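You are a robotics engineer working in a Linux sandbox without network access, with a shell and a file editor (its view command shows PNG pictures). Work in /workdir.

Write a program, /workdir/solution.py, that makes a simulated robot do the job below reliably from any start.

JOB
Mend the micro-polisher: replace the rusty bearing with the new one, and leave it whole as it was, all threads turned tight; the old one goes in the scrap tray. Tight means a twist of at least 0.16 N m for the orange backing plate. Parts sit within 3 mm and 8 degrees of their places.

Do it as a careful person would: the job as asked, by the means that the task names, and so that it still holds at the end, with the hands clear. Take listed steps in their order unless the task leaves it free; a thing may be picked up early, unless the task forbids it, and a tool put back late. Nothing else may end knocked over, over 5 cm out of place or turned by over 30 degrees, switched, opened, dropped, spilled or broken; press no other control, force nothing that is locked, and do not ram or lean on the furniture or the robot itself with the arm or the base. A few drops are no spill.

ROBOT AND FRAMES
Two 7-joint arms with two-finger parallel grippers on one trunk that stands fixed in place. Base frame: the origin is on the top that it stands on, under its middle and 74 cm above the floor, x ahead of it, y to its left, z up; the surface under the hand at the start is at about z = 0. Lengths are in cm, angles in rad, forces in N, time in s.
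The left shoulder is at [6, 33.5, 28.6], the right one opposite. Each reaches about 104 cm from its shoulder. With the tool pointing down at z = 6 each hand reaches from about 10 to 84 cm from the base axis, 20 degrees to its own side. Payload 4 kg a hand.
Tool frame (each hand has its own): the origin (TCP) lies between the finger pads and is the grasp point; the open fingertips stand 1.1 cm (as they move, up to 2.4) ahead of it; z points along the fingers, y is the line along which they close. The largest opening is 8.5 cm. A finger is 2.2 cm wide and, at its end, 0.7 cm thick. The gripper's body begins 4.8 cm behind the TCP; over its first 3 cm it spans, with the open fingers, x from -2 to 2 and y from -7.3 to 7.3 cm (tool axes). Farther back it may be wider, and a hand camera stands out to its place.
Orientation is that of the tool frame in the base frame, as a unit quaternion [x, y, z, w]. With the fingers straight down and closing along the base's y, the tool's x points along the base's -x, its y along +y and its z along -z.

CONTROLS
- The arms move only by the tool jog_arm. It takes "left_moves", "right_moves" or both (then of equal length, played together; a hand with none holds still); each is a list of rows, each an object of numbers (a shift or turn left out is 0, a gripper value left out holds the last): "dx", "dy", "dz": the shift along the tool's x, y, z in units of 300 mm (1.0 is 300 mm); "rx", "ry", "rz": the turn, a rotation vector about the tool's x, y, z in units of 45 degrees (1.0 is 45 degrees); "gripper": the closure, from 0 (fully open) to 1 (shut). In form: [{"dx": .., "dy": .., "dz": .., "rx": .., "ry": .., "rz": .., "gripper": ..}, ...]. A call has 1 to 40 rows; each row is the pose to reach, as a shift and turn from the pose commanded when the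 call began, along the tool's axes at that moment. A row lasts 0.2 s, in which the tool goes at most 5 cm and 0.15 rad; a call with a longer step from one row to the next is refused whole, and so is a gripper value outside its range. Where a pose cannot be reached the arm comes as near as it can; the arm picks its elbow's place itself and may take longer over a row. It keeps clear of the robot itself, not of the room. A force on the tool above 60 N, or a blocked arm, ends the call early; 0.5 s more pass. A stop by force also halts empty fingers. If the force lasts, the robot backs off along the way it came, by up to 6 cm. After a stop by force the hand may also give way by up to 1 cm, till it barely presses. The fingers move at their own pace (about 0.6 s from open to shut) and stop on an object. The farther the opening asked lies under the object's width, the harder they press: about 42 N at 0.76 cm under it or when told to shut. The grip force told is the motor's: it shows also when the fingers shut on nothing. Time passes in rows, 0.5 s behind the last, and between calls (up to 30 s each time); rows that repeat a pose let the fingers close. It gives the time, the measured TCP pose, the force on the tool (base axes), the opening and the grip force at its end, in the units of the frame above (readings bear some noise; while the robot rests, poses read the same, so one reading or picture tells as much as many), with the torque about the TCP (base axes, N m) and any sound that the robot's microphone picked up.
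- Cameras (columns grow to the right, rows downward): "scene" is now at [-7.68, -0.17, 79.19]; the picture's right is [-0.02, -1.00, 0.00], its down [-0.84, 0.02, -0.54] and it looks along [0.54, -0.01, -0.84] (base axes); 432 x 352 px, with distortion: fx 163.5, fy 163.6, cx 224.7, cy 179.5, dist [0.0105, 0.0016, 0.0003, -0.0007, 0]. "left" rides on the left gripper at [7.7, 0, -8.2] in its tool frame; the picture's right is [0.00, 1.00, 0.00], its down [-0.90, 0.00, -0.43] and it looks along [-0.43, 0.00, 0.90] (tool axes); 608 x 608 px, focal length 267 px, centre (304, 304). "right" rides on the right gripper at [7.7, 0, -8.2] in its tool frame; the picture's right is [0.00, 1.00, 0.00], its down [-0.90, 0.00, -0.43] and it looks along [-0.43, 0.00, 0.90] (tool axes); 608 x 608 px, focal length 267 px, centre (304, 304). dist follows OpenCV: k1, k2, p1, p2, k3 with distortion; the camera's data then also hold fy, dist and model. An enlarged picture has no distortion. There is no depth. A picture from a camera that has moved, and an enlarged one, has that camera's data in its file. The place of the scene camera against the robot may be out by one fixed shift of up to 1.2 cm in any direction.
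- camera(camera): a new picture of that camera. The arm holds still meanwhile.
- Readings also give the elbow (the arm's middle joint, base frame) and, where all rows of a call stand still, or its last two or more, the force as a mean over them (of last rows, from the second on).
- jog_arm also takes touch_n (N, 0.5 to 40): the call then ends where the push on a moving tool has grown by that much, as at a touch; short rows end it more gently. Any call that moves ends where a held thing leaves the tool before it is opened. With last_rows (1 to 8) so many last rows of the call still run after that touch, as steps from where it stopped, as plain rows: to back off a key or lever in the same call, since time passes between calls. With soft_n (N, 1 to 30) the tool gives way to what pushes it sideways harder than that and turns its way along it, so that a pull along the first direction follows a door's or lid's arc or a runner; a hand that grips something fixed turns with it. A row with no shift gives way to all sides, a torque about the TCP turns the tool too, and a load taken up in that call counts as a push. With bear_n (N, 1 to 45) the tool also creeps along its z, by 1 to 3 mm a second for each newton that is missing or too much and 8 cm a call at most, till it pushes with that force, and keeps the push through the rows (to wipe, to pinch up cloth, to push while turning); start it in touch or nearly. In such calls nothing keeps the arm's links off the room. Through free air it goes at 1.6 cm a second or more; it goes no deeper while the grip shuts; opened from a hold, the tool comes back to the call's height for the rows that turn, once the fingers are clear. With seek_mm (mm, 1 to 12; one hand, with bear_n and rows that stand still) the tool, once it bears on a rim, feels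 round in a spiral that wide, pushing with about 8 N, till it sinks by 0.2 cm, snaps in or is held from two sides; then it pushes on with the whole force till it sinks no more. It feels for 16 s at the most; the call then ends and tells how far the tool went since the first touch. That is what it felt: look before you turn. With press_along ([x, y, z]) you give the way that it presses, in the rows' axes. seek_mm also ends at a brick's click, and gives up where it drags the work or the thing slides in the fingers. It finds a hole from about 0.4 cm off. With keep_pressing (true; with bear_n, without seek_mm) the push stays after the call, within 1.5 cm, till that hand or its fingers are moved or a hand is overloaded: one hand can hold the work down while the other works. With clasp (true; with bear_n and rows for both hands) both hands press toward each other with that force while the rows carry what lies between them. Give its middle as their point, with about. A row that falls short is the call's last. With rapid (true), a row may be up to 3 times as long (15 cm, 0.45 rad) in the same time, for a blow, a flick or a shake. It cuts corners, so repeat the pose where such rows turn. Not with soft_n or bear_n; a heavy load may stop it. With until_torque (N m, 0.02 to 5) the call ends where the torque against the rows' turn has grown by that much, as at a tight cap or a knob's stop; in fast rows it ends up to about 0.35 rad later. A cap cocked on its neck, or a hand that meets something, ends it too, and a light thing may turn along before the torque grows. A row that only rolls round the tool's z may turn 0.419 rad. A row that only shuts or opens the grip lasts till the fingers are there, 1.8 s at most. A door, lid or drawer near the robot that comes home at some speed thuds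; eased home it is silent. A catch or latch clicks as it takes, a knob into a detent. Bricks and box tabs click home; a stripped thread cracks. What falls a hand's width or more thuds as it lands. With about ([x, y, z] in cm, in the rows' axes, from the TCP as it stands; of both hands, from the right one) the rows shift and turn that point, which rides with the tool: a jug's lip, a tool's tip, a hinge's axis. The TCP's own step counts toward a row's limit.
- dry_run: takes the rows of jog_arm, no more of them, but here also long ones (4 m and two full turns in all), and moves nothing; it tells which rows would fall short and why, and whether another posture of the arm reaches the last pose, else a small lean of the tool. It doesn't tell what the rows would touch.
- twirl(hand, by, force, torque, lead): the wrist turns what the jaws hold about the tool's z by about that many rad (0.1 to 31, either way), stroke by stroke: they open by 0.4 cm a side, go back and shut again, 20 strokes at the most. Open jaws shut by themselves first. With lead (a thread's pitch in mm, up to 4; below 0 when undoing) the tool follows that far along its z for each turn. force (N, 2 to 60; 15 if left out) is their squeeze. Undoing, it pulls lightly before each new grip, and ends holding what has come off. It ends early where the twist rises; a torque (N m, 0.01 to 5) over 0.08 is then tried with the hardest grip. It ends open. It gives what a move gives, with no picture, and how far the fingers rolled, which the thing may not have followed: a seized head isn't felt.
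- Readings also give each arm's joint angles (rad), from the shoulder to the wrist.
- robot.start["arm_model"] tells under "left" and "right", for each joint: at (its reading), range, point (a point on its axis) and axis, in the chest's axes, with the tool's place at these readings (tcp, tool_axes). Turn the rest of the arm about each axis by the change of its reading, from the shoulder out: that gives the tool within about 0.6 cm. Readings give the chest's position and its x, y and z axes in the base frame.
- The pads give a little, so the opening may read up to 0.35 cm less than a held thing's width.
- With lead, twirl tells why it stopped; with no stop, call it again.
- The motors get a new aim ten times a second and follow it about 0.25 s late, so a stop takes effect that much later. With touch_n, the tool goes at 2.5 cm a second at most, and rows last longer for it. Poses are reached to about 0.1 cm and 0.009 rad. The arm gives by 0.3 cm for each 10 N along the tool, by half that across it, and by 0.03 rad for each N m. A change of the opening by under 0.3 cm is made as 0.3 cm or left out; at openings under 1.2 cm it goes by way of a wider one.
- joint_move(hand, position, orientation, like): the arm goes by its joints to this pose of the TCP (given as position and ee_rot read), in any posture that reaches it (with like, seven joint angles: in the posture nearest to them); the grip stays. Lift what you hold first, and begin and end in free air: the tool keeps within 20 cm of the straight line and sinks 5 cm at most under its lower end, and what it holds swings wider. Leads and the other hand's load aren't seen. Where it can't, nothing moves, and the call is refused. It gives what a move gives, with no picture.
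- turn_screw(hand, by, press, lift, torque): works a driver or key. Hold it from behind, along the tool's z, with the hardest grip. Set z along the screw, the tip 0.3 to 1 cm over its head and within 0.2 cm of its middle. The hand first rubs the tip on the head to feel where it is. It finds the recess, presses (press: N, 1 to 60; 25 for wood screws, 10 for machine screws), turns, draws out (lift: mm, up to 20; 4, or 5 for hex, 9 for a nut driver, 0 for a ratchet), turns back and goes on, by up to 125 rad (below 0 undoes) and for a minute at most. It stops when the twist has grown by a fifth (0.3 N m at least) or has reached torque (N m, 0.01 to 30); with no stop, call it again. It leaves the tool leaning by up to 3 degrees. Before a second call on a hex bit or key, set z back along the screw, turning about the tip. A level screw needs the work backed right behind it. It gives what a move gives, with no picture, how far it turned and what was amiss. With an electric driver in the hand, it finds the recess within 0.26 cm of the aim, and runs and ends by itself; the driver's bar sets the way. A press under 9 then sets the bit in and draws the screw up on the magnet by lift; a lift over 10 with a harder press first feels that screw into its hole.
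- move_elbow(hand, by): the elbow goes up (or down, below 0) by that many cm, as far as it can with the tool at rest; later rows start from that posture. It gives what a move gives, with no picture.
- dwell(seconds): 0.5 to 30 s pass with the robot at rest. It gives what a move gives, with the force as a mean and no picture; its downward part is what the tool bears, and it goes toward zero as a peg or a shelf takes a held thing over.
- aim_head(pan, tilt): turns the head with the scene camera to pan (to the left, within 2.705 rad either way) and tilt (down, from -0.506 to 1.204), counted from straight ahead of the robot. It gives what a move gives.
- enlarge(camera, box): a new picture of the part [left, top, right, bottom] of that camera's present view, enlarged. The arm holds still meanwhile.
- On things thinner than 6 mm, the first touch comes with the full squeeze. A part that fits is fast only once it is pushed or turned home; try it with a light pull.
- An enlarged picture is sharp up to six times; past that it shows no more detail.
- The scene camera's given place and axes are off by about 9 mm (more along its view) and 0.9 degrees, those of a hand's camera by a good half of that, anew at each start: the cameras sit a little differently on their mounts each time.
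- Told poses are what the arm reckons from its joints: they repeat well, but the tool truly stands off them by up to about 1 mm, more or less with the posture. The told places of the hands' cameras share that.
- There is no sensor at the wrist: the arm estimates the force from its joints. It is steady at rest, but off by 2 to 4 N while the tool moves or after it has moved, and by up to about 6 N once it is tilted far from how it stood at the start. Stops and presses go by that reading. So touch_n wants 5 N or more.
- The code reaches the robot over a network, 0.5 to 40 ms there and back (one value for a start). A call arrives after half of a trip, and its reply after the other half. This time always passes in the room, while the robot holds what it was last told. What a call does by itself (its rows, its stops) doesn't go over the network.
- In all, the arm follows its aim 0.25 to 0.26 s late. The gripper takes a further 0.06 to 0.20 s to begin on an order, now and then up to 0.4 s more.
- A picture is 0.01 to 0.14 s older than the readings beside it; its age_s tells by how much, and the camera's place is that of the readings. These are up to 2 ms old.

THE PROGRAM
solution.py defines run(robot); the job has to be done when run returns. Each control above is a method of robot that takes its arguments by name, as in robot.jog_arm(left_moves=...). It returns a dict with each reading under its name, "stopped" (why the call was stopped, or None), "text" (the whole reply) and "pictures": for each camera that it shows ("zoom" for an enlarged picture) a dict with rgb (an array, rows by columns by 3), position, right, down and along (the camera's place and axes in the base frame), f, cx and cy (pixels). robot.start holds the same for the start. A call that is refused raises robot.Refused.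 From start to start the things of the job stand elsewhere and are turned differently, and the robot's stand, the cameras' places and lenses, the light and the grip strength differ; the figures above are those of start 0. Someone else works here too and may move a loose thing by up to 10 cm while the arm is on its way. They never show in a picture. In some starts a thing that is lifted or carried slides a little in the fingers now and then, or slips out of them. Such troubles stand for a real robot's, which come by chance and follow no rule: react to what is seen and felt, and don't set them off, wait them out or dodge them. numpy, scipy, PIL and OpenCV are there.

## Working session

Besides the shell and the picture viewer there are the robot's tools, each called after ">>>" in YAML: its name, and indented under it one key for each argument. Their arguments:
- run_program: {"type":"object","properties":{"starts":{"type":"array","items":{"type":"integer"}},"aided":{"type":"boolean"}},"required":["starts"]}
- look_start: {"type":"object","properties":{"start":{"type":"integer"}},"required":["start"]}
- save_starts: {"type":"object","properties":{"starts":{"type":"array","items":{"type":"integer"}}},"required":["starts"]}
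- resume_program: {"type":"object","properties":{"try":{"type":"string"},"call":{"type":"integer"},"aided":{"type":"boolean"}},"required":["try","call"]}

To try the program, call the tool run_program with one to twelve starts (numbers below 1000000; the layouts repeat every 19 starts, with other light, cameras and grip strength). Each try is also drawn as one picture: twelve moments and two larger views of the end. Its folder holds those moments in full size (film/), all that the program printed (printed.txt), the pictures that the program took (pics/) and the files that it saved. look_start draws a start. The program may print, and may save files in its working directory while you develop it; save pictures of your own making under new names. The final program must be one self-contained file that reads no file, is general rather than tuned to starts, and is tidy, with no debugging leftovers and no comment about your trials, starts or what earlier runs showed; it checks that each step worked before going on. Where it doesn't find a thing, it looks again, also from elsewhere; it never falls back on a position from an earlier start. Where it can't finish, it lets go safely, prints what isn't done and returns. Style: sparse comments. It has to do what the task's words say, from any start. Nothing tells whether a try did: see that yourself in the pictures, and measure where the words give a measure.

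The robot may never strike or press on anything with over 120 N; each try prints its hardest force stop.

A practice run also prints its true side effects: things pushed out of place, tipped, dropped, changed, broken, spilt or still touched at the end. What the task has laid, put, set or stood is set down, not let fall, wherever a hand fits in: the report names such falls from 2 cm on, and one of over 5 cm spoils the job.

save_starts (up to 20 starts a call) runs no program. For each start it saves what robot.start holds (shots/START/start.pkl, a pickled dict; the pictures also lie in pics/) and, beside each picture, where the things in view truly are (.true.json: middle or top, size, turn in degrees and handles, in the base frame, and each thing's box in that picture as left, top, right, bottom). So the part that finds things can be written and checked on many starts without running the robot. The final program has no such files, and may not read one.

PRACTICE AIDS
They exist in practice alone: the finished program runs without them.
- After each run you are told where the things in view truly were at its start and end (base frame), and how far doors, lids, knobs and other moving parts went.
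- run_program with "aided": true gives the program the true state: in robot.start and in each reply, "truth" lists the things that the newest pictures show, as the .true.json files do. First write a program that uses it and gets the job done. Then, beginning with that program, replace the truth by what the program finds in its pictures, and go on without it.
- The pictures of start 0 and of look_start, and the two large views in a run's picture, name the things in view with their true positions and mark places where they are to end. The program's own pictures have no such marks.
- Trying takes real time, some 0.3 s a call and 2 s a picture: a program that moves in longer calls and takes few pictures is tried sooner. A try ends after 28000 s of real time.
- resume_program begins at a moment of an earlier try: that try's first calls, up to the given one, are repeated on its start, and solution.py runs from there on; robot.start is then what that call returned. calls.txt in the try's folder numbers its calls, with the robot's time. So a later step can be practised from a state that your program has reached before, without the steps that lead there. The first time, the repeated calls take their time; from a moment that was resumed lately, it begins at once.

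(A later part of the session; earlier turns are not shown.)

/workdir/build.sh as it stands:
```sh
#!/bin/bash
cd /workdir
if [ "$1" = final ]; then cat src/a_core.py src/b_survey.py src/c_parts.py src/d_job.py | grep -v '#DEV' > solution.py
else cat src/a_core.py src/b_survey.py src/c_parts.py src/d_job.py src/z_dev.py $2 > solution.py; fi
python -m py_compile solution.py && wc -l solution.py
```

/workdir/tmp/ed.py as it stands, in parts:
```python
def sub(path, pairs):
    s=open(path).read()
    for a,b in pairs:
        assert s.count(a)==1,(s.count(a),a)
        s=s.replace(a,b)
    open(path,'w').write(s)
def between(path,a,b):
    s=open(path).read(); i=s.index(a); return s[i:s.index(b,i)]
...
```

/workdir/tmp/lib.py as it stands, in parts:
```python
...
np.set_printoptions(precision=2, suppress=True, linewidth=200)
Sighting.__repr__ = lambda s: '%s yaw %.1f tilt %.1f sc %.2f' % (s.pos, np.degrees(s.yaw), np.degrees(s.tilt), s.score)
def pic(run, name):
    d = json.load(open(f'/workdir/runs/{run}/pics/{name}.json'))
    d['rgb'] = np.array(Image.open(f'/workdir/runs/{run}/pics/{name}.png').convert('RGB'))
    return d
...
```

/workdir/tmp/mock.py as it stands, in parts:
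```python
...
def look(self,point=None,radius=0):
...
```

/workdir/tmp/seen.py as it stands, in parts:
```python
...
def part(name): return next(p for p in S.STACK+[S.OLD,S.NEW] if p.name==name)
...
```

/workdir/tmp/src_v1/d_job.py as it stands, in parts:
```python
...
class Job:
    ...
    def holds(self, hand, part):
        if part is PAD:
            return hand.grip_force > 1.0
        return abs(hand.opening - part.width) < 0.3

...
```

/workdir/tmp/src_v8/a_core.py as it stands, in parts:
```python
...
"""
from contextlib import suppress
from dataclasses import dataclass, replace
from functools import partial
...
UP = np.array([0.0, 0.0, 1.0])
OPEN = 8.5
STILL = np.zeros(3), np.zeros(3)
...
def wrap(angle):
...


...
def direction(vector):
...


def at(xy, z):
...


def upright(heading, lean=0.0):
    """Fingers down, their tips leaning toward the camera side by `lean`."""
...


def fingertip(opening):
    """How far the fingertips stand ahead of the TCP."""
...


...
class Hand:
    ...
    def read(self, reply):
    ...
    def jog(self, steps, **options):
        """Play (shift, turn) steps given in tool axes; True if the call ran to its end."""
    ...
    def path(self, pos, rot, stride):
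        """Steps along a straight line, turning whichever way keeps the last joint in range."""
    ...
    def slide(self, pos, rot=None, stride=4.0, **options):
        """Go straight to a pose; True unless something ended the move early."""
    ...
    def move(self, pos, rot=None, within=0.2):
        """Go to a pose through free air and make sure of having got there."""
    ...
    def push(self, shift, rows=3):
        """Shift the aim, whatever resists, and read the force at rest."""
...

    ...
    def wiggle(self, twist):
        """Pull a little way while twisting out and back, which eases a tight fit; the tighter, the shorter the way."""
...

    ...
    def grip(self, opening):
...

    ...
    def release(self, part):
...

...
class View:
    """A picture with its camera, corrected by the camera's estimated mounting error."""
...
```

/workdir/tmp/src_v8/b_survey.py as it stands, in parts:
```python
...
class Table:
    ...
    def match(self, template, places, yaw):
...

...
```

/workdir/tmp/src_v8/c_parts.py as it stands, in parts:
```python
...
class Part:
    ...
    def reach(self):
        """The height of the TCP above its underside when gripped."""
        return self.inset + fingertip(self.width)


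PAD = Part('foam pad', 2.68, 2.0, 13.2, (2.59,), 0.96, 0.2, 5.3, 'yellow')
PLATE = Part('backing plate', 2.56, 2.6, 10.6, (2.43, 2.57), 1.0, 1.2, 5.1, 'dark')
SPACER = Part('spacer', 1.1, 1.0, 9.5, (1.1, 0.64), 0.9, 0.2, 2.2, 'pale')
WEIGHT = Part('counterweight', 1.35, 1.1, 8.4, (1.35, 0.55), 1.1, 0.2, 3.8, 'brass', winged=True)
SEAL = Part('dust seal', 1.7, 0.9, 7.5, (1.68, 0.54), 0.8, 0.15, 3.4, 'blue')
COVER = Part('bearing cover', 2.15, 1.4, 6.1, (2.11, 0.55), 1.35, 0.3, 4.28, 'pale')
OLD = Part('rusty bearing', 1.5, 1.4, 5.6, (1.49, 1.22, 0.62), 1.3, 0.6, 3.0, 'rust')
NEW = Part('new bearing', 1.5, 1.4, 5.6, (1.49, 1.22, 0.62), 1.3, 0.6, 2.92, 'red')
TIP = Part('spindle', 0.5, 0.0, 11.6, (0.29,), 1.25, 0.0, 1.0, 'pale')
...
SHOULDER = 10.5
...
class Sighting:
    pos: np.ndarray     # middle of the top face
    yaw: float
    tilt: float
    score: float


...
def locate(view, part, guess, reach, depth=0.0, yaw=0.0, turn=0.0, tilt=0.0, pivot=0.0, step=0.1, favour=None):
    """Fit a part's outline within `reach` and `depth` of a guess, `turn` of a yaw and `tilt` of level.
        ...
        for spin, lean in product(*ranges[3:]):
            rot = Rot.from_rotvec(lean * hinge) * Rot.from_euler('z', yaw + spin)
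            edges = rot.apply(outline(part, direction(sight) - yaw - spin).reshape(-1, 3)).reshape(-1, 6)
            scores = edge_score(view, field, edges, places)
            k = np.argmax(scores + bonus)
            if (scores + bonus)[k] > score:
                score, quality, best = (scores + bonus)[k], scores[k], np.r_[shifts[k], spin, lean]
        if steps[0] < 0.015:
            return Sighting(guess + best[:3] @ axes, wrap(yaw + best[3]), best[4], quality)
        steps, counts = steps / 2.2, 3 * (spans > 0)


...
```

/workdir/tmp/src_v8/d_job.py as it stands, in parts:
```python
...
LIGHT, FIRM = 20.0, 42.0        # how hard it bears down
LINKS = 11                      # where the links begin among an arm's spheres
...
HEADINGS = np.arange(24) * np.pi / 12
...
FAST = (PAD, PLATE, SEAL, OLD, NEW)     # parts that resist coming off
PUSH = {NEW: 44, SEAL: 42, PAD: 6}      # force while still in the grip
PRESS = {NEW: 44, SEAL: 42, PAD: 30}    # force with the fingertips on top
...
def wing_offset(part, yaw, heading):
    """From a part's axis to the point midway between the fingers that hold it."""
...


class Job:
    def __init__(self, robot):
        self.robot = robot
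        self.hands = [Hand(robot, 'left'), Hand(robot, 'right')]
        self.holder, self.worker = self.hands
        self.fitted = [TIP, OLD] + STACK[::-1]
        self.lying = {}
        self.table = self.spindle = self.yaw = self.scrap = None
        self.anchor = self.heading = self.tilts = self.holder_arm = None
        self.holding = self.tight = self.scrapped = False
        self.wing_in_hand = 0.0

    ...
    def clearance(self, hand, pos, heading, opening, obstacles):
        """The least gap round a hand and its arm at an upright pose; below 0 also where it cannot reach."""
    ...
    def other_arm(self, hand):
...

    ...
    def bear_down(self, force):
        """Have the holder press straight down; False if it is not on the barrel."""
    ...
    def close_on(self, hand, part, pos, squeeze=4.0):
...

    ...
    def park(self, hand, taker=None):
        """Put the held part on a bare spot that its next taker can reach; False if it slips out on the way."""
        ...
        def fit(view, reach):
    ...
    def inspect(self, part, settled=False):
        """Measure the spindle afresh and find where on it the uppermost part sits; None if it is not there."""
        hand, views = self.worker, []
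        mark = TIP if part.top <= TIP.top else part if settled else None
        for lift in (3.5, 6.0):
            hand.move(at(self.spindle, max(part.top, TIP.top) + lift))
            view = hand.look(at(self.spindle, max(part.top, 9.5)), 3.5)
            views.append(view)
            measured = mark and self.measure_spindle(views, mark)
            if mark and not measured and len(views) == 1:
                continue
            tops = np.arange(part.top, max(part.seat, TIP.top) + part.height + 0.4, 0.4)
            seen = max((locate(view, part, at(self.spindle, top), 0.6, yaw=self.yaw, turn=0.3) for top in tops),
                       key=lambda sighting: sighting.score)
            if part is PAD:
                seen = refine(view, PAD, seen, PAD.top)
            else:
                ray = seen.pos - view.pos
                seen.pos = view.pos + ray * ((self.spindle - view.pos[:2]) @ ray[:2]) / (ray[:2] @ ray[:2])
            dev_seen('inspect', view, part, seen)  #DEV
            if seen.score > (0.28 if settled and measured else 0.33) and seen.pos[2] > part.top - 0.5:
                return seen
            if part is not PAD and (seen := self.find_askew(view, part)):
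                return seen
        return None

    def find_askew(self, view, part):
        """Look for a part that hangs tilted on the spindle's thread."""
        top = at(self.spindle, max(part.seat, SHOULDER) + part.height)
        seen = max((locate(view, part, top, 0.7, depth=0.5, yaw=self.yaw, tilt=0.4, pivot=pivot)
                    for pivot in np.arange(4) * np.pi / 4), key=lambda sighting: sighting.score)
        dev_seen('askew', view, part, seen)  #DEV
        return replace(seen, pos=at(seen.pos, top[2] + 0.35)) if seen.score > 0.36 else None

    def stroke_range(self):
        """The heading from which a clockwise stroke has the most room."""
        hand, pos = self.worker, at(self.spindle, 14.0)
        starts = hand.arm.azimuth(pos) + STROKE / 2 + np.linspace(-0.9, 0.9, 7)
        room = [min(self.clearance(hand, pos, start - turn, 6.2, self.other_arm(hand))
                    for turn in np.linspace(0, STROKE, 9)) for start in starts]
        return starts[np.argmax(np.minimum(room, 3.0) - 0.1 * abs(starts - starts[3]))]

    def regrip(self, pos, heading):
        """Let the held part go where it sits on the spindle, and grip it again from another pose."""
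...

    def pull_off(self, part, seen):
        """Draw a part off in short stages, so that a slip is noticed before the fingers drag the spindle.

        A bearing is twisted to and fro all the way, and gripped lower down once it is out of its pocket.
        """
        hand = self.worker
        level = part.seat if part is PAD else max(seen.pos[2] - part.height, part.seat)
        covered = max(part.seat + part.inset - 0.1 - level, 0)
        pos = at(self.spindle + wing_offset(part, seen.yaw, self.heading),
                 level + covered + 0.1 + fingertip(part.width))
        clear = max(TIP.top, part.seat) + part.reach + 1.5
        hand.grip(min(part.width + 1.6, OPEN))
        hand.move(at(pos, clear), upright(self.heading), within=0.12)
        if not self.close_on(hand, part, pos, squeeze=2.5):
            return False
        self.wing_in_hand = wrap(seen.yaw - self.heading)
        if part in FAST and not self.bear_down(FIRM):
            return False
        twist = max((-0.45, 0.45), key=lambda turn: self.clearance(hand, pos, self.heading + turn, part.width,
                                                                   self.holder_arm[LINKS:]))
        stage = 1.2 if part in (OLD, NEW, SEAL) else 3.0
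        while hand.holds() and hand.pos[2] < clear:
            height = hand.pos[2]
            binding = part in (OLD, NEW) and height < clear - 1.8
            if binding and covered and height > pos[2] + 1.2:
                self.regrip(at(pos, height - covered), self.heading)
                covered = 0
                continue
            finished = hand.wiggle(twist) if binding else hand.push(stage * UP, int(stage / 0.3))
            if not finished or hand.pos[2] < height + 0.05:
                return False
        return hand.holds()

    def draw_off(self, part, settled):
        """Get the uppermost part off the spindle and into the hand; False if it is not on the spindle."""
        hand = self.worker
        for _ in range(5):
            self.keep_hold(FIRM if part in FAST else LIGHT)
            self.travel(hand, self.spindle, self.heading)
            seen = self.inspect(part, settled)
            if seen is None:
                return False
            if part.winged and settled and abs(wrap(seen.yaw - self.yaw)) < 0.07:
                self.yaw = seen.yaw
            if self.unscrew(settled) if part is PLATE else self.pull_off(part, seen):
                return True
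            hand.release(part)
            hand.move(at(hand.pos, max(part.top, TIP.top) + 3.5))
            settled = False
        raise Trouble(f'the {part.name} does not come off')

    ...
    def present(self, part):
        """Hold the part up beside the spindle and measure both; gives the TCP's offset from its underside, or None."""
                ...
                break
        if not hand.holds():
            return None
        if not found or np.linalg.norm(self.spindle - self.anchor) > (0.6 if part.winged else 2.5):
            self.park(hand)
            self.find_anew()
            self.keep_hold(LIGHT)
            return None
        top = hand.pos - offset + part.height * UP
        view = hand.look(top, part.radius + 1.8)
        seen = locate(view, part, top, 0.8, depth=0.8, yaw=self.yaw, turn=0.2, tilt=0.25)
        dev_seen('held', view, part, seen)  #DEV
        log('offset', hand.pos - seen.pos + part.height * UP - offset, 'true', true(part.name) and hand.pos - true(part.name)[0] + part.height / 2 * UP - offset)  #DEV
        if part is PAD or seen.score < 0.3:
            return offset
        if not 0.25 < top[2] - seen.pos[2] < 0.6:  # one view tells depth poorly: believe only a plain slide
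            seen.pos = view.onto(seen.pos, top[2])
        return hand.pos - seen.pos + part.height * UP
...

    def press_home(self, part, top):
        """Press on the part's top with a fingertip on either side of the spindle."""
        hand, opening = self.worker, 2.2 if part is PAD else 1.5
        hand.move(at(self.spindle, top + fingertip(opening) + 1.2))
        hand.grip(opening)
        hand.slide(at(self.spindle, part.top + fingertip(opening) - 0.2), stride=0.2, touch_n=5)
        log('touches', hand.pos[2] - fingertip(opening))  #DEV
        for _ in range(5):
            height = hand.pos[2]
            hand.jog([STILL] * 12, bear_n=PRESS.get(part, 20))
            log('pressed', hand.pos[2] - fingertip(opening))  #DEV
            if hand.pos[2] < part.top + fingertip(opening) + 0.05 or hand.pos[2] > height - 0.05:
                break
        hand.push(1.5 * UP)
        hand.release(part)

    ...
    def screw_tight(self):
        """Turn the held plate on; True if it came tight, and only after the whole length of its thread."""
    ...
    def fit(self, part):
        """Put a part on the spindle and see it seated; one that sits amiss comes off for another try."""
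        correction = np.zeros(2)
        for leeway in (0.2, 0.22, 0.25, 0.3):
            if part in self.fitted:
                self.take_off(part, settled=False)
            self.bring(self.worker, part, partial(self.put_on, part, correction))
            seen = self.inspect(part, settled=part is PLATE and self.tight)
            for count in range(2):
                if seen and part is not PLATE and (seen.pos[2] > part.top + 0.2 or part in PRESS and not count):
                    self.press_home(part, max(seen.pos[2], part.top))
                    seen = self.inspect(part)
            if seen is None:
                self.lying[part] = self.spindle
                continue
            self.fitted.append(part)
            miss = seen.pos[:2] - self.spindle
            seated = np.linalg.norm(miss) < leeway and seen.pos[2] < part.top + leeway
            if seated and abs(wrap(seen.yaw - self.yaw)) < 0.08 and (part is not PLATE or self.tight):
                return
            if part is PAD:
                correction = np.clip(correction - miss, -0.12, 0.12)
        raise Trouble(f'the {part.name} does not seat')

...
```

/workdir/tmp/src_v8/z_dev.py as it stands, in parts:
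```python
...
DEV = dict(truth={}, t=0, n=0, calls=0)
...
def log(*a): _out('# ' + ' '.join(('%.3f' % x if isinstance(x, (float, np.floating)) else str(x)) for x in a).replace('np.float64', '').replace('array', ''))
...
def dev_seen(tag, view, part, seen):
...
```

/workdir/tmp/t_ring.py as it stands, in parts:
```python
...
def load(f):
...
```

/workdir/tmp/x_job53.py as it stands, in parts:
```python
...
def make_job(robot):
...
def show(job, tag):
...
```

```bash
cd /workdir; grep -h -B1 "^# sought" runs/02[0-9]*/log.txt | grep -v "^--" | cut -c1-230 | sed 's/h-\?[0-9.]* j7 .* F\[/F[/'; echo; for r in runs/02[6-9]*; do awk '/=== take off the dust seal/,/=== take off the bearing cover/' $r/log.txt | grep -E " n6 ->" | head -3 | sed 's/h-\?[0-9.]* j7 .* F\[/F[/' | cut -c1-110 | awk '{printf "%s ", $0} END {print ""}' | grep -o "[0-9.]* *\] F\[[^]]*\]" | tr '\n' ' '; echo; done
```

```text
 332 l 580 n4 bear_=10 seek_=6 -> [45.13  7.95 13.3 ] F[4.8 3.6 6.7] T-0.12 op 3.33/42  | z7.55 F1
# sought [45.15  7.86 10.81] time: 579.5
 374 r 632 n4 bear_=10 seek_=6 -> [50.03 -8.28 13.2 ] F[ 1.  -1.3 -0.8] T-0.08 op 3.39/34 row 4 (right hand): it sank and bears again,  | z7.52 F-2
# sought [50.08 -8.33 10.71] time: 631.5
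 344 l 596 n4 bear_=10 seek_=6 -> [28.96 12.32 13.35] F[-5.4 -3.7 11.8] T0.03 op 3.34/41  | z7.56 F3
# sought [29.   12.23 10.86] time: 595.9
 279 r 524 n4 bear_=10 seek_=6 -> [ 45.56 -13.37  13.81] F[-1.6  1.7 -0.6] T0.16 op 2.88/38  | z7.65 F1
# sought [ 45.6  -13.35  10.83] time: 524.4
 350 r 628 n4 bear_=10 seek_=6 -> [37.34  4.51 12.72] F[ 9.9 -6.2  8.3] T0.04 op 3.36/41  | z7.62 F3
# sought [37.33  4.47 10.23] time: 627.5
 355 r 631 n4 bear_=10 seek_=6 -> [37.55  8.79 13.27] F[ 5.3 -6.   8.7] T0.19 op 3.41/34  | z7.47 F2
# sought [37.61  8.83 10.78] time: 631.0
 356 r 622 n6 bear_=24 -> [25.53  8.35 12.59] F[-0.8 -1.9 13.1] T0.09 op 3.36/35  | z7.25 F38
# sought {'bear_n': 24} [ 0.01  0.09 10.1 ]
 344 r 596 n6 bear_=24 -> [ 46.22 -13.65  12.13] F[-1.7  0.  12.2] T0.09 op 3.39/35  | z7.49 F41
# sought {'bear_n': 24} [ 0.06 -0.04  9.64]
 399 r 708 n6 bear_=24 -> [26.59 11.39 12.07] F[-0.7 -2.9  9.3] T0.15 op 3.37/33  | z6.58 F39
# sought {'bear_n': 24} [0.03 0.03 9.58]
 393 l 659 n6 bear_=24 -> [33.12  6.72 13.07] F[-2.9  1.7 17.4] T0.00 op 3.36/32  | z7.44 F41
# sought {'bear_n': 24} [ 0.01 -0.11 10.58]
 462 l 748 n6 bear_=24 -> [33.14  6.8  12.18] F[-4.5 -0.7 16.6] T-0.01 op 2.12/32  | z7.41 F38
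# sought {'bear_n': 24} [-0.12 -0.15  9.55]
 360 r 619 n6 bear_=24 -> [38.79  0.25 12.68] F[-0.6 -0.9 18.3] T0.25 op 3.37/41  | z7.48 F41
# sought {'bear_n': 24} [ 0.05  0.06 10.19]
 363 r 595 n6 bear_=24 -> [ 37.24 -11.22  12.58] F[-3.1 -1.8 13.5] T0.09 op 3.40/39  | z7.41 F42
# sought {'bear_n': 24} [ 0.04  0.01 10.09]
 412 l 686 n6 bear_=24 -> [46.35  7.04 11.96] F[-2.2  2.8  8.7] T0.13 op 3.35/37  | z7.25 F40
# sought {'bear_n': 24} [ 0.07 -0.01  9.47]
 389 l 650 n6 bear_=24 -> [46.63  3.68 12.77] F[-3.1  1.3 15.7] T-0.12 op 3.40/36  | z7.34 F42
# sought {'bear_n': 24} [ 0.08 -0.05 10.28]

11.19] F[ 1.  -0.3 -4.5] 12.45] F[ 0.2 -0.4 -4. ] 13.5 ] F[ 0.6  0.5 -5.5] 
10.68] F[  3.   1. -11.] 11.83] F[  2.    2.4 -10.9] 13.05] F[  3.3   2.4 -11.7] 
10.77] F[  1.4   0.2 -12.3] 12.06] F[  2.2   1.4 -11.4] 13.22] F[  1.9   0.2 -11.5] 
11.24] F[ 0.  -2.3 -8.5] 12.52] F[-0.4 -1.9 -6.9] 13.53] F[  0.   -0.8 -10.8] 
10.88] F[ 0.6  2.  -8.5] 12.34] F[ 1.1  0.8 -8.5] 13.49] F[  1.2   2.5 -13.1] 
10.61] F[  2.1  -0.7 -10. ] 12.07] F[ -0.6   0.1 -10.4] 13.23] F[ -0.7   3.3 -11.1] 
10.87] F[-1.6 -1.  -8.4] 12.49] F[-0.9 -2.4 -8.8] 13.53] F[ -0.6  -1.  -10.7] 
20.02] F[ 0.2  0.1 -0.1] 10.76] F[  0.6  -1.7 -15. ] 12.33] F[  0.9  -0.3 -13.7] 
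10.71] F[ 3.6  2.9 -9.6] 11.87] F[  3.2   5.5 -11.2] 13.03] F[ 1.9  2.2 -9.6] 
11.28] F[-2.4  1.8 -9.3] 12.4 ] F[ -3.6  -0.2 -10.2] 13.66] F[-0.8  0.5 -9.1] 
10.55] F[  2.3   2.4 -11.4] 11.74] F[  3.2   1.6 -10.5] 12.98] F[  4.1   2.4 -11.3] 
10.77] F[  3.    1.3 -11.4] 12.06] F[  1.1  -2.2 -11. ] 13.19] F[  0.4  -0.6 -12.1] 
11.27] F[ 0.7  1.1 -6.2] 12.45] F[ 0.5  1.2 -6.9] 13.5 ] F[  1.6   0.9 -10.1] 
10.33] F[  2.5  -1.4 -14.5] 11.78] F[ -1.3   0.8 -12.8] 13.63] F[  2.2  -0.6 -14.1] 
10.71] F[ 3.2  2.2 -9.6] 11.88] F[ 3.1  2.4 -9.9] 13.31] F[ 0.4  1.3 -8.4] 
10.96] F[ 0.8 -1.2 -7.1] 12.19] F[-0.3 -0.8 -6.9] 13.32] F[-0.3  0.5 -8.4] 
```

```bash
cd /workdir; cat tmp/ed.py; cat > tmp/t_steep.py <<'E'
exec(open('/workdir/tmp/lib.py').read())
import time, sys
sys.path.insert(0, 'tmp')
err = np.load('tmp/cal53.npy')[:6]
def steep(view, part, spindle, yaw, n=6):
    top = at(spindle, max(part.seat, SHOULDER) + part.height)
    pivots = np.arange(n) * np.pi / n
    fits = [locate(view, part, top, 0.9, depth=0.5, yaw=yaw, tilt=0.9, pivot=p, step=0.13) for p in pivots]
    k = int(np.argmax([f.score for f in fits]))
    return fits[k], np.degrees(pivots[k]), np.array([f.score for f in fits])
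for n in ('441', '444', '456', '459', '469', '472', '415', '431'):
    v = View(pic('030_start53', n + '_zoom'), err); t = time.time()
    print(n, *steep(v, SEAL, [43.6, -5.55], -0.74), '%.1fs' % (time.time() - t))
for n, parts in (('415', (SEAL, WEIGHT, SPACER, PLATE)), ('389', (COVER,)), ('344', (OLD, NEW)), ('309', (COVER,)), ('282', (SEAL,)), ('254', (WEIGHT, SPACER)), ('227', (SPACER,)), ('203', (PLATE,))):
    v = View(pic('030_start53', n + '_zoom'), err)
    for p in parts:
        t = time.time(); print('other', n, p.name, *steep(v, p, [43.6, -5.55], -0.74), '%.1fs' % (time.time() - t))
E
python tmp/t_steep.py
```

```text
def sub(path, pairs):
    s=open(path).read()
    for a,b in pairs:
        assert s.count(a)==1,(s.count(a),a)
        s=s.replace(a,b)
    open(path,'w').write(s)
def between(path,a,b):
    s=open(path).read(); i=s.index(a); return s[i:s.index(b,i)]
A='/workdir/src/a_core.py'; B='/workdir/src/b_survey.py'; C='/workdir/src/c_parts.py'; D='/workdir/src/d_job.py'
441 [44.13 -5.17 11.53] yaw -42.4 tilt 36.9 sc 0.47 0.0 [0.47 0.37 0.39 0.39 0.37 0.37] 1.8s
444 [43.94 -5.3  11.63] yaw -42.4 tilt 22.8 sc 0.46 0.0 [0.46 0.38 0.4  0.39 0.37 0.38] 1.6s
456 [43.28 -4.98 11.56] yaw -42.4 tilt -49.8 sc 0.52 90.0 [0.18 0.16 0.23 0.52 0.2  0.17] 1.8s
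459 [43.27 -4.99 11.54] yaw -42.4 tilt -50.8 sc 0.55 90.0 [0.17 0.18 0.23 0.55 0.21 0.19] 1.6s
469 [43.21 -5.01 11.41] yaw -42.4 tilt -49.8 sc 0.51 90.0 [0.15 0.17 0.24 0.51 0.22 0.18] 1.6s
472 [43.25 -4.98 11.52] yaw -42.4 tilt -50.8 sc 0.51 90.0 [0.16 0.18 0.22 0.51 0.2  0.17] 1.7s
415 [42.58 -4.75  9.28] yaw -42.4 tilt -59.9 sc 0.32 29.999999999999996 [0.11 0.32 0.23 0.15 0.21 0.21] 1.7s
431 [44.74 -4.89 11.7 ] yaw -42.4 tilt -4.4 sc 0.39 0.0 [0.39 0.31 0.29 0.27 0.31 0.38] 1.7s
other 415 dust seal [42.58 -4.75  9.28] yaw -42.4 tilt -59.9 sc 0.32 29.999999999999996 [0.11 0.32 0.23 0.15 0.21 0.21] 2.1s
other 415 counterweight [43.95 -4.35 11.7 ] yaw -42.4 tilt -59.9 sc 0.31 29.999999999999996 [0.13 0.31 0.22 0.15 0.21 0.15] 1.8s
other 415 spacer [42.94 -5.06  9.91] yaw -42.4 tilt -60.9 sc 0.34 29.999999999999996 [0.06 0.34 0.22 0.17 0.28 0.27] 1.6s
other 415 backing plate [45.34 -4.19 14.74] yaw -42.4 tilt 55.9 sc 0.13 119.99999999999999 [0.06 0.05 0.08 0.1  0.13 0.08] 1.7s
other 389 bearing cover [44.55 -5.09 13.54] yaw -42.4 tilt 51.6 sc 0.24 90.0 [0.17 0.17 0.21 0.24 0.23 0.2 ] 1.8s
other 344 rusty bearing [27.42 -8.35  9.78] yaw -42.4 tilt -81.2 sc 0.00 0.0 [0. 0. 0. 0. 0. 0.] 2.0s
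other 344 new bearing [27.42 -8.35  9.78] yaw -42.4 tilt -81.2 sc 0.00 0.0 [0. 0. 0. 0. 0. 0.] 2.0s
other 309 bearing cover [44.71 -5.02 13.4 ] yaw -42.4 tilt 69.8 sc 0.20 119.99999999999999 [0.12 0.06 0.13 0.15 0.2  0.08] 1.8s
other 282 dust seal [43.1  -5.46 10.14] yaw -42.4 tilt -59.9 sc 0.30 29.999999999999996 [0.1  0.3  0.15 0.18 0.12 0.25] 2.1s
other 254 counterweight [43.92 -6.15 10.59] yaw -42.4 tilt 69.4 sc 0.27 119.99999999999999 [0.11 0.18 0.26 0.12 0.27 0.19] 2.3s
other 254 spacer [43.94 -4.1  11.8 ] yaw -42.4 tilt -68.3 sc 0.25 59.99999999999999 [0.11 0.23 0.25 0.19 0.2  0.23] 2.1s
other 227 spacer [44.63 -4.89 11.75] yaw -42.4 tilt 27.5 sc 0.26 59.99999999999999 [0.17 0.13 0.26 0.24 0.21 0.15] 1.9s
other 203 backing plate [44.56 -5.8  12.64] yaw -42.4 tilt -39.6 sc 0.18 59.99999999999999 [0.07 0.1  0.18 0.13 0.16 0.06] 2.0s
```

```bash
cd /workdir; python - <<'E'
exec(open('tmp/ed.py').read())
sub(C, [("""    tilt: float
    score: float
""", """    tilt: np.ndarray    # rotation vector about its level diameter
    score: float

    @property
    def steep(self):
        return np.linalg.norm(self.tilt) > 0.35
"""), ("wrap(yaw + best[3]), best[4], quality)", "wrap(yaw + best[3]), best[4] * hinge, quality)")])
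sub(A, [("from contextlib import suppress\n", "from collections import Counter\nfrom contextlib import suppress\n")])
sub('/workdir/src/z_dev.py', [("np.degrees(s.tilt), s.score)", "np.degrees(np.linalg.norm(s.tilt)), s.score)")])
sub('/workdir/tmp/lib.py', [("np.degrees(s.tilt), s.score)", "np.degrees(np.linalg.norm(s.tilt)), s.score)")])
sub(D, [
("        self.lying = {}\n        self.table", "        self.lying, self.retakes = {}, Counter()\n        self.table"),
(between(D, "    def find_askew", "    def stroke_range"), '''    def find_askew(self, view, part):
        """Look for a part that hangs tilted on the spindle's thread; the steeper it hangs, the better it must match."""
        top, found = at(self.spindle, max(part.seat, SHOULDER) + part.height), []
        for pivot in np.arange(6) * np.pi / 6:
            seen = locate(view, part, top, 0.8, depth=0.5, yaw=self.yaw, tilt=0.9, pivot=pivot, step=0.13)
            middle = seen.pos - Rot.from_rotvec(seen.tilt).apply(part.height / 2 * UP)
            log('askew', part.name, seen, middle)  #DEV
            if np.linalg.norm(middle[:2] - self.spindle) < 0.75 and seen.score > 0.36 + 0.06 * seen.steep:
                found.append(replace(seen, pos=at(middle, top[2] + 0.35)))
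        return max(found, key=lambda sighting: sighting.score, default=None)

'''),
(between(D, "    def pull_off", "    def draw_off"), '''    def pull_off(self, part, seen):
        """Grip a part on the spindle and draw it up; one that hangs steeply is taken by its level diameter."""
        hand, place, heading = self.worker, self.spindle, self.heading
        level = part.seat if part is PAD else max(seen.pos[2] - part.height, part.seat)
        opening = min(part.width + 1.6, OPEN)
        if seen.steep:
            place, level, holder = seen.pos[:2], SHOULDER, self.other_arm(hand)
            heading = max(HEADINGS, key=lambda facing: -abs(np.cos(facing - direction(seen.tilt)))
                          + min(self.clearance(hand, at(place, level + part.reach), facing, opening, holder), 1.0))
        covered = max(part.seat + part.inset - 0.1 - level, 0)
        pos = at(place + wing_offset(part, seen.yaw, heading), level + covered + 0.1 + fingertip(part.width))
        hand.grip(opening)
        hand.move(at(pos, part.clear), upright(heading), within=0.12)
        if not self.close_on(hand, part, pos, squeeze=2.5):
            return False
        self.wing_in_hand = wrap(seen.yaw - heading)
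        return self.draw_up(part, pos, covered)

    def draw_up(self, part, pos, covered=0.0):
        """Draw the held part off in short stages, so that a slip is noticed before the fingers drag the spindle.

        A bearing is twisted to and fro all the way, and gripped lower down once it is out of its pocket.
        """
        hand = self.worker
        if part in FAST and not self.bear_down(FIRM):
            return False
        twist = max((-0.45, 0.45), key=lambda turn: self.clearance(hand, pos, hand.heading + turn, part.width,
                                                                   self.holder_arm[LINKS:]))
        stage = 1.2 if part in (OLD, NEW, SEAL) else 3.0
        while hand.holds() and hand.pos[2] < part.clear:
            height = hand.pos[2]
            binding = part in (OLD, NEW) and height < part.clear - 1.8
            if binding and covered and height > pos[2] + 1.2:
                self.regrip(at(pos, height - covered), self.heading)
                covered = 0
                continue
            finished = hand.wiggle(twist) if binding else hand.push(stage * UP, int(stage / 0.3))
            if not finished or hand.pos[2] < height + 0.05:
                return False
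        return hand.holds()

'''),
(between(D, "        top = hand.pos - offset + part.height * UP\n", "    def press_home"), '''        return offset if part is PAD else self.check_grip(part, offset)

    def check_grip(self, part, offset):
        """Correct the offset by where the held part is seen; None if it has shifted so far that it is taken afresh."""
        hand = self.worker
        top = hand.pos - offset + part.height * UP
        view = hand.look(top, part.radius + 1.8)
        seen = locate(view, part, top, 0.8, yaw=self.yaw, turn=0.2)
        dev_seen('held', view, part, seen)  #DEV
        log('shift', seen.pos - top)  #DEV
        if (seen.score < 0.25 or np.linalg.norm(seen.pos - top) > 0.2) and self.retakes[part] < 2:
            self.retakes[part] += 1
            self.park(hand)
            return None
        return offset if seen.score < 0.25 else offset + top - seen.pos

    def thread_on(self, part, over):
        """Lower the held part onto the spindle; False if its hole does not find the tip."""
        hand, threaded = self.worker, over[2] + max(part.seat + 0.7, SHOULDER + 0.3)
        hand.slide(over + (part.seat - 0.3) * UP, stride=0.2, touch_n=5)
        log('rests at', hand.pos[2] - over[2])  #DEV
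        for options in ({'bear_n': 16}, {'bear_n': 24, 'seek_mm': 4}, {'bear_n': 26}):
            if part is not PAD and hand.pos[2] > threaded and hand.holds() and self.bear_down(FIRM):
                hand.jog([STILL] * 8, **options)
                log('sought', options, hand.pos - over)  #DEV
        return part is PAD or np.linalg.norm(hand.pos[:2] - over[:2]) < 0.6 and hand.pos[2] < threaded

    def push_down(self, part, over):
        """Push the held part down the spindle; False if it sticks short of its seat and is to be taken afresh."""
        hand = self.worker
        hand.jog([STILL] * 15, bear_n=PUSH.get(part, 12))
        log('pressed to', hand.pos[2] - over[2])  #DEV
        stuck = part is not PAD and hand.pos[2] > over[2] + part.seat + 0.7 and self.retakes[part] < 4
        self.retakes[part] += stuck
        return not stuck

    def put_on(self, part, correction):
        hand = self.worker
        offset = self.present(part)
        if offset is None:
            return False
        over = at(self.spindle + correction, 0) + offset
        hand.move(over + (max(TIP.top, part.seat) + 1.2) * UP, within=0.08)
        if not hand.holds():
            return False
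        placed = self.thread_on(part, over)
        if part is PLATE:
            self.tight = placed and hand.holds() and self.screw_tight()
        elif placed and hand.holds():
            placed = self.push_down(part, over)
        if not placed and hand.holds() and self.draw_up(part, over):
            self.park(hand)
            return False
        hand.release(part)
        return True

'''),
("""                if seen and part is not PLATE and (seen.pos[2] > part.top + 0.2 or part in PRESS and not count):
""", """                if seen is None or seen.steep or part is PLATE:
                    break
                if seen.pos[2] > part.top + 0.2 or part in PRESS and not count:
"""),
])
sub(C, [("""        return self.inset + fingertip(self.width)
""", """        return self.inset + fingertip(self.width)

    @property
    def clear(self):
        \"\"\"The height of the TCP at which it is well off the spindle.\"\"\"
        return max(TIP.top, self.seat) + self.reach + 1.5
""")])
E
./build.sh dev; sed -n '/def present/,/def check_grip/p' src/d_job.py; sed -n 1,200p tmp/mock.py | grep -n "locate\|Sighting\|tilt" 
```

```text
1499 solution.py
    def present(self, part):
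        """Hold the part up beside the spindle and measure both; gives the TCP's offset from its underside, or None."""
        hand, mark = self.worker, PLATE if part is PAD else TIP
        heading = self.stroke_range() if part is PLATE else self.heading
        if part.winged:
            heading = self.yaw - self.wing_in_hand
        offset = at(wing_offset(part, self.yaw, heading), part.reach)
        views = []
        for back in (1.0, 3.0):
            self.travel(hand, self.spindle + offset[:2] - (back + mark.radius) * unit(heading), heading)
            views.append(hand.look(at(self.spindle, mark.top), mark.radius + 2.5))
            if found := self.measure_spindle(views, mark):
                break
        if not hand.holds():
            return None
        if not found or np.linalg.norm(self.spindle - self.anchor) > (0.6 if part.winged else 2.5):
            self.park(hand)
            self.find_anew()
            self.keep_hold(LIGHT)
            return None
        return offset if part is PAD else self.check_grip(part, offset)

    def check_grip(self, part, offset):
39:        elif -14<u<-4 and abs(v)<2.5 and pos[2]<10: low=DEV['job'].hold_pose(*DEV['job'].tilts)[0][2]
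97:def locate(view,part,guess,reach,depth=0.,yaw=0.,turn=0.,tilt=0.,pivot=0.,step=.1,favour=None):
99:    if abs(hit-guess).max()<reach+.1 and abs(top[2]-guess[2])<depth+.5: return Sighting((top if depth else hit)+at(rng.normal(0,.03,2),0),W[part]['yaw'] if part.winged else yaw,0.,.6)
100:    return Sighting(guess+at(rng.uniform(-reach,reach,2),0),yaw,0.,rng.uniform(.1,.32 if reach>5 else .25))
```

```bash
cd /workdir; python - <<'E'
exec(open('tmp/ed.py').read())
sub('tmp/mock.py', [("else yaw,0.,.6)", "else yaw,np.zeros(3),.6)"), (",0),yaw,0.,rng", ",0),yaw,np.zeros(3),rng")])
sub(D, [("hand.jog([STILL] * 15, bear_n=PUSH.get(part, 12))", "hand.jog([STILL] * 18, bear_n=PUSH.get(part, 12))")])
E
./build.sh dev; cat tmp/many.sh; time timeout 500 bash tmp/many.sh 31 .15 .08 2 15
cat > tmp/x_e2.py <<'E'
import os
def run(robot):
    for variant in range(9):
        try: os.close(os.open('/workdir/tmp/lock%d' % variant, os.O_CREAT | os.O_EXCL)); break
        except FileExistsError: pass
        except OSError: variant = VARIANT; break
    log('variant', variant)
    job = make_job(robot); h = job.worker
    wrong = h.pos - at(job.spindle, 12.8)
    def present(part):
        del job.present
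        return wrong
    def thread_on(part, over):
        del job.thread_on
        h.slide(over + (part.seat - 0.3) * UP, stride=0.2, touch_n=5)
        return True
    def push_down(part, over):
        del job.push_down
        job.push_down(part, over); show(job, 'pushed')
        if variant == 1:
            h.release(part); job.inspect(SEAL); job.press_home(SEAL, 11.75); h.held = None
        return True
    job.present, job.thread_on = present, thread_on
    if variant: job.push_down = push_down
    try: job.fit(SEAL); log('FITTED')
    except Exception: log(traceback.format_exc())
    show(job, 'end')
VARIANT = 0
E
rm -f tmp/lock?; cat tmp/x_job53.py tmp/x_e2.py > tmp/x.py; ./build.sh dev tmp/x.py
```

```text
1499 solution.py
#!/bin/bash
# many.sh SEED PM PS layouts...
s=$1; pm=$2; ps=$3; shift 3
printf '%s\n' "$@" | xargs -P2 -I{} sh -c "python tmp/mock.py {} $s $pm $ps 2>&1 | tail -3 | cut -c1-230"
2 31 OK t 811 calls 541 moves 1 slips 1 []
15 31 OK t 781 calls 523 moves 0 slips 1 []
1556 solution.py
real	0m59.161s
user	1m48.155s
sys	0m0.206s
```

>>> resume_program:
  try: "030_start53"
  call: 387
  aided: true

```text
start 53: the program ran to its end; ended at 682 s after 32 calls; force stops 0; side effects: none; picture: runs/035_start53/film.png
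truly, at the start (base frame, cm): micro-polisher middle [36.2, 1.4, 5.8], turned -42.0 degrees; new bearing middle [61.4, -6.4, 1.1], turned 29.0 degrees; bearing cover middle [43.5, -5.2, 6.8], turned -42.0 degrees; blue dust seal middle [43.5, -5.2, 8.0], turned -42.0 degrees; brass counterweight middle [43.8, -5.5, 9.0], turned -42.0 degrees; white spacer middle [43.5, -5.2, 10.0], turned -42.0 degrees; orange backing plate middle [43.5, -5.2, 11.9], turned -42.0 degrees; yellow foam pad middle [43.5, -5.2, 14.2], turned -42.0 degrees; scrap tray top [65.1, 10.3, 0.4], turned -7.0 degrees; polisher leaflet middle [48.4, 30.4, 13.3], turned 4.0 degrees; scrap tray middle [65.1, 10.3, 1.2], turned -7.0 degrees; teal parts tray middle [61.4, -6.4, 0.6], turned 29.0 degrees; garage door section middle [51.1, 57.6, 42.7], turned to -0.0 degrees (shut 0.0, open 95.0)
truly, at the end (base frame, cm): micro-polisher middle [36.3, 1.2, 5.8], turned -42.0 degrees; bearing cover middle [43.6, -5.3, 6.8], turned -44.0 degrees; blue dust seal middle [43.6, -5.3, 8.0], turned -12.0 degrees; brass counterweight middle [54.1, -20.8, 0.6], turned -42.0 degrees; white spacer middle [35.0, -17.0, 0.5], turned -42.0 degrees; orange backing plate middle [49.0, 5.0, 1.3], turned -40.0 degrees; yellow foam pad middle [44.0, -17.0, 1.0], turned -42.0 degrees; rusty bearing middle [27.9, -14.0, 0.7], turned -43.0 degrees; scrap tray top [65.1, 10.3, 0.4], turned -7.0 degrees; teal parts tray middle [61.4, -6.4, 0.6], turned 29.0 degrees; scrap tray middle [65.1, 10.3, 1.2], turned -7.0 degrees; polisher leaflet middle [48.4, 30.4, 13.3], turned 4.0 degrees
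truly, parts that move: garage door section turns from 0 (shut) to 95 (open) degrees: -0 at the start, -0 to -0 on the way, -0 at the end
```

```bash
cd /workdir; ls tmp/lock*; d=$(ls -d runs/03*_start53 | tail -1); echo $d; sed 's/ j7 .* F\[/ F[/' $d/log.txt | cut -c1-170
```

```text
tmp/lock0
runs/035_start53
# variant 0
   2 r 636 n20 touch=5 -> [43.89 -5.37 13.62] h0.56 F[ 0.2 -1.6 -0.6] T-0.03 op 3.28/44 row 11 (right hand): TOUCH by as much as was  | z7.56 F0
   3 r 640 n18 bear_=42 -> [44.26 -5.11 10.41] h0.56 F[-1.  -4.2 26.7] T-0.04 op 3.32/43  | z7.57 F-0
# pressed to 7.950
   4 r 641 grip 5.0 -> [44.25 -5.11 10.44] h0.56 F[-0.2 -1.6 -0.4] T0.07 op 5.00/0  | z7.56 F0
   5 r 642 n2 -> [43.28 -5.78 13.62] h0.57 F[-0.9 -0.7 -1.6] T0.00 op 5.00/0  | z7.56 F-0
   6 r 643 n1 -> [43.62 -5.55 15.09] h0.55 F[-0.6 -3.1 -1.7] T-0.15 op 5.00/0  | z7.56 F0
   7 r 644 n1 -> [43.6  -5.55 15.08] h0.55 F[-0.2 -3.  -1.6] T-0.10 op 5.00/0  | z7.56 F0
# mark spindle [44.17 -5.3  11.6 ] yaw 0.0 tilt 0.0 sc 0.32
   9 r 645 n1 -> [43.62 -5.49 17.6 ] h0.55 F[-0.1 -4.3 -1.5] T0.00 op 5.00/0  | z7.56 F0
  10 r 645 n1 -> [43.62 -5.5  17.55] h0.55 F[-0.2 -4.  -1.6] T-0.03 op 5.00/0  | z7.56 F0
# mark spindle [44.14 -5.23 11.6 ] yaw 0.0 tilt 0.0 sc 0.31 [44.09 -5.34 11.6 ] yaw 0.0 tilt 0.0 sc 0.36
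# inspect 11 dust seal [43.59 -5.54 10.61] yaw -42.3 tilt 0.0 sc 0.35 err [-0.21 -0.24 -1.14] true yaw -48.0 tilt 53
  12 r 649 n1 -> [43.62 -5.59 14.3 ] h0.55 F[ 1.  -2.5 -2.3] T-0.09 op 5.00/0  | z7.56 F0
  13 r 650 grip 1.5 -> [43.79 -5.87 14.46] h0.55 F[ 4.1 -6.5  2. ] T-0.05 op 1.56/2  | z7.55 F-0
  14 r 651 n19 touch=5 -> [43.91 -5.92 14.32] h0.55 F[ 2.9 -2.3 -0.4] T-0.05 op 1.52/1 row 4 (right hand): TOUCH by as much as was a | z7.55 F-0
# touches 11.860
  15 r 655 n12 bear_=42 -> [44.09 -5.88 13.93] h0.55 F[ -7.  -10.7  43. ] T0.14 op 1.76/16  | z7.58 F-0
# pressed 11.470
  16 r 658 n12 bear_=42 -> [44.1  -5.88 13.94] h0.55 F[ -6.7 -10.5  41.8] T0.10 op 1.76/15  | z7.58 F-0
# pressed 11.480
  17 r 660 n5 -> [44.11 -6.05 14.03] h0.55 F[-1.3 -3.7  2.7] T-0.08 op 1.36/0 row 5 (right hand): the held thing left the t | z7.55 F-0
  18 r 661 grip 5.0 -> [44.1  -6.06 14.04] h0.55 F[-1.4 -1.3 -1.9] T-0.06 op 5.00/0  | z7.55 F-0
  19 r 662 n1 -> [43.56 -5.41 14.93] h0.55 F[-0.3 -2.  -0.3] T-0.13 op 5.00/0  | z7.55 F-0
  20 r 663 n1 -> [43.56 -5.54 15.1 ] h0.55 F[-0.1 -1.6 -0.7] T-0.09 op 5.00/0  | z7.55 F-0
  21 r 663 n1 -> [43.56 -5.53 15.1 ] h0.55 F[-0.1 -1.6 -0.8] T-0.10 op 5.00/0  | z7.55 F-0
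# mark spindle [43.6  -5.42 11.6 ] yaw 0.0 tilt 0.0 sc 0.61
# inspect 22 dust seal [43.52 -5.28 11.35] yaw -42.3 tilt 0.0 sc 0.24 err [-0.08  0.02 -0.1 ] true yaw -12.0 tilt 20
# askew dust seal [43.74 -5.26 11.4 ] yaw -42.3 tilt 25.1 sc 0.35 [43.57 -5.35 10.99]
# askew dust seal [43.2  -5.82 10.38] yaw -42.3 tilt 13.2 sc 0.30 [43.09 -5.82  9.94]
# askew dust seal [43.4  -5.34 11.1 ] yaw -42.3 tilt 15.2 sc 0.37 [43.5  -5.4  10.67]
# askew dust seal [43.52 -5.26 11.4 ] yaw -42.3 tilt 20.0 sc 0.62 [43.6  -5.4  10.98]
# askew dust seal [43.49 -5.3  11.31] yaw -42.3 tilt 12.9 sc 0.37 [43.49 -5.4  10.88]
# askew dust seal [43.77 -5.27 11.4 ] yaw -42.3 tilt 18.6 sc 0.32 [43.69 -5.39 10.98]
  23 r 668 n1 -> [43.63 -5.47 15.44] h0.55 F[ 0.  -1.9  0. ] T-0.18 op 5.00/0  | z7.55 F-0
  24 r 670 grip 1.5 -> [43.63 -5.48 15.43] h0.55 F[ 0.  -2.1  0. ] T-0.19 op 1.48/0  | z7.55 F-0
  25 r 672 n20 touch=5 -> [43.61 -5.44 14.14] h0.55 F[ 0.4 -1.9  0.6] T-0.04 op 1.48/0 row 9 (right hand): TOUCH by as much as was a | z7.55 F-0
# touches 11.680
  26 r 675 n12 bear_=42 -> [43.72 -5.38 10.85] h0.55 F[-10.  -10.6  41.7] T-0.10 op 1.56/4  | z7.57 F-0
# pressed 8.390
  27 r 676 n5 -> [43.73 -5.4  10.87] h0.55 F[-1.8 -5.3 14.2] T-0.08 op 1.52/0  | z7.56 F-0
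  28 r 678 grip 5.0 -> [43.72 -5.37 10.88] h0.55 F[-0.1 -2.5 -0.2] T-0.19 op 5.00/0  | z7.55 F-0
  29 r 679 n2 -> [43.49 -5.42 14.49] h0.55 F[ 0.1 -2.4 -0.9] T-0.07 op 5.00/0  | z7.55 F-0
  30 r 680 n1 -> [43.63 -5.47 15.04] h0.55 F[-0.3 -2.5 -1. ] T-0.13 op 5.00/0  | z7.55 F-0
  31 r 680 n1 -> [43.64 -5.46 15.02] h0.55 F[-0.3 -2.5 -1. ] T-0.16 op 5.00/0  | z7.55 F-0
# mark spindle [43.62 -5.44 11.6 ] yaw 0.0 tilt 0.0 sc 0.71
# inspect 32 dust seal [43.61 -5.43  8.3 ] yaw -42.3 tilt 0.0 sc 0.51 err [ 0.01 -0.13 -0.15] true yaw -12.0 tilt 0
# FITTED
# STATE end seal (([43.6, -5.3,  8. ]), -12.0, 0) cover (([43.6, -5.3,  6.8]), -44.0, 0)
```

```bash
cd /workdir; python - <<'E'
exec(open('tmp/ed.py').read())
sub(D, [("hand.jog([STILL] * 18, bear_n=PUSH.get(part, 12))", "hand.jog([STILL] * 15, bear_n=PUSH.get(part, 12))"),
("hand.pos[2] > over[2] + part.seat + 0.7 and self.retakes", "hand.pos[2] > over[2] + part.seat + 0.5 and self.retakes"),
("""            if seen.score > (0.28 if settled and measured else 0.33) and seen.pos[2] > part.top - 0.5:
                return seen
            if part is not PAD and (seen := self.find_askew(view, part)):
                return seen
""", """            fair = seen.score > (0.28 if settled and measured else 0.33) and seen.pos[2] > part.top - 0.5
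            if part is not PAD and (not fair or seen.pos[2] > part.top + 0.6):
                askew = self.find_askew(view, part)
                if askew and (not fair or askew.score > seen.score + 0.05):
                    return askew
            if fair:
                return seen
""")])
E
./build.sh dev tmp/x.py; ls tmp/lock*
```

```text
1559 solution.py
tmp/lock0
```

>>> resume_program:
  try: "030_start53"
  call: 387
  aided: true

```text
start 53: the program ran to its end; ended at 785 s after 118 calls; force stops 0; side effects: spot polisher is still touched; picture: runs/036_start53/film.png
truly, at the start (base frame, cm): micro-polisher middle [36.2, 1.4, 5.8], turned -42.0 degrees; new bearing middle [61.4, -6.4, 1.1], turned 29.0 degrees; bearing cover middle [43.5, -5.2, 6.8], turned -42.0 degrees; blue dust seal middle [43.5, -5.2, 8.0], turned -42.0 degrees; brass counterweight middle [43.8, -5.5, 9.0], turned -42.0 degrees; white spacer middle [43.5, -5.2, 10.0], turned -42.0 degrees; orange backing plate middle [43.5, -5.2, 11.9], turned -42.0 degrees; yellow foam pad middle [43.5, -5.2, 14.2], turned -42.0 degrees; scrap tray top [65.1, 10.3, 0.4], turned -7.0 degrees; polisher leaflet middle [48.4, 30.4, 13.3], turned 4.0 degrees; scrap tray middle [65.1, 10.3, 1.2], turned -7.0 degrees; teal parts tray middle [61.4, -6.4, 0.6], turned 29.0 degrees; garage door section middle [51.1, 57.6, 42.7], turned to -0.0 degrees (shut 0.0, open 95.0)
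truly, at the end (base frame, cm): micro-polisher middle [36.4, 1.1, 5.8], turned -42.0 degrees; bearing cover middle [43.6, -5.5, 6.8], turned -43.0 degrees; blue dust seal middle [43.6, -5.5, 8.0], turned -41.0 degrees; brass counterweight middle [54.1, -20.8, 0.6], turned -42.0 degrees; white spacer middle [35.0, -17.0, 0.5], turned -42.0 degrees; orange backing plate middle [49.0, 5.0, 1.3], turned -40.0 degrees; yellow foam pad middle [44.0, -17.0, 1.0], turned -42.0 degrees; rusty bearing middle [27.9, -14.0, 0.7], turned -43.0 degrees; scrap tray top [65.1, 10.3, 0.4], turned -7.0 degrees; teal parts tray middle [61.4, -6.4, 0.6], turned 29.0 degrees; scrap tray middle [65.1, 10.3, 1.2], turned -7.0 degrees; polisher leaflet middle [48.4, 30.4, 13.3], turned 4.0 degrees
truly, parts that move: garage door section turns from 0 (shut) to 95 (open) degrees: -0 at the start, -0 to -0 on the way, -0 at the end
```

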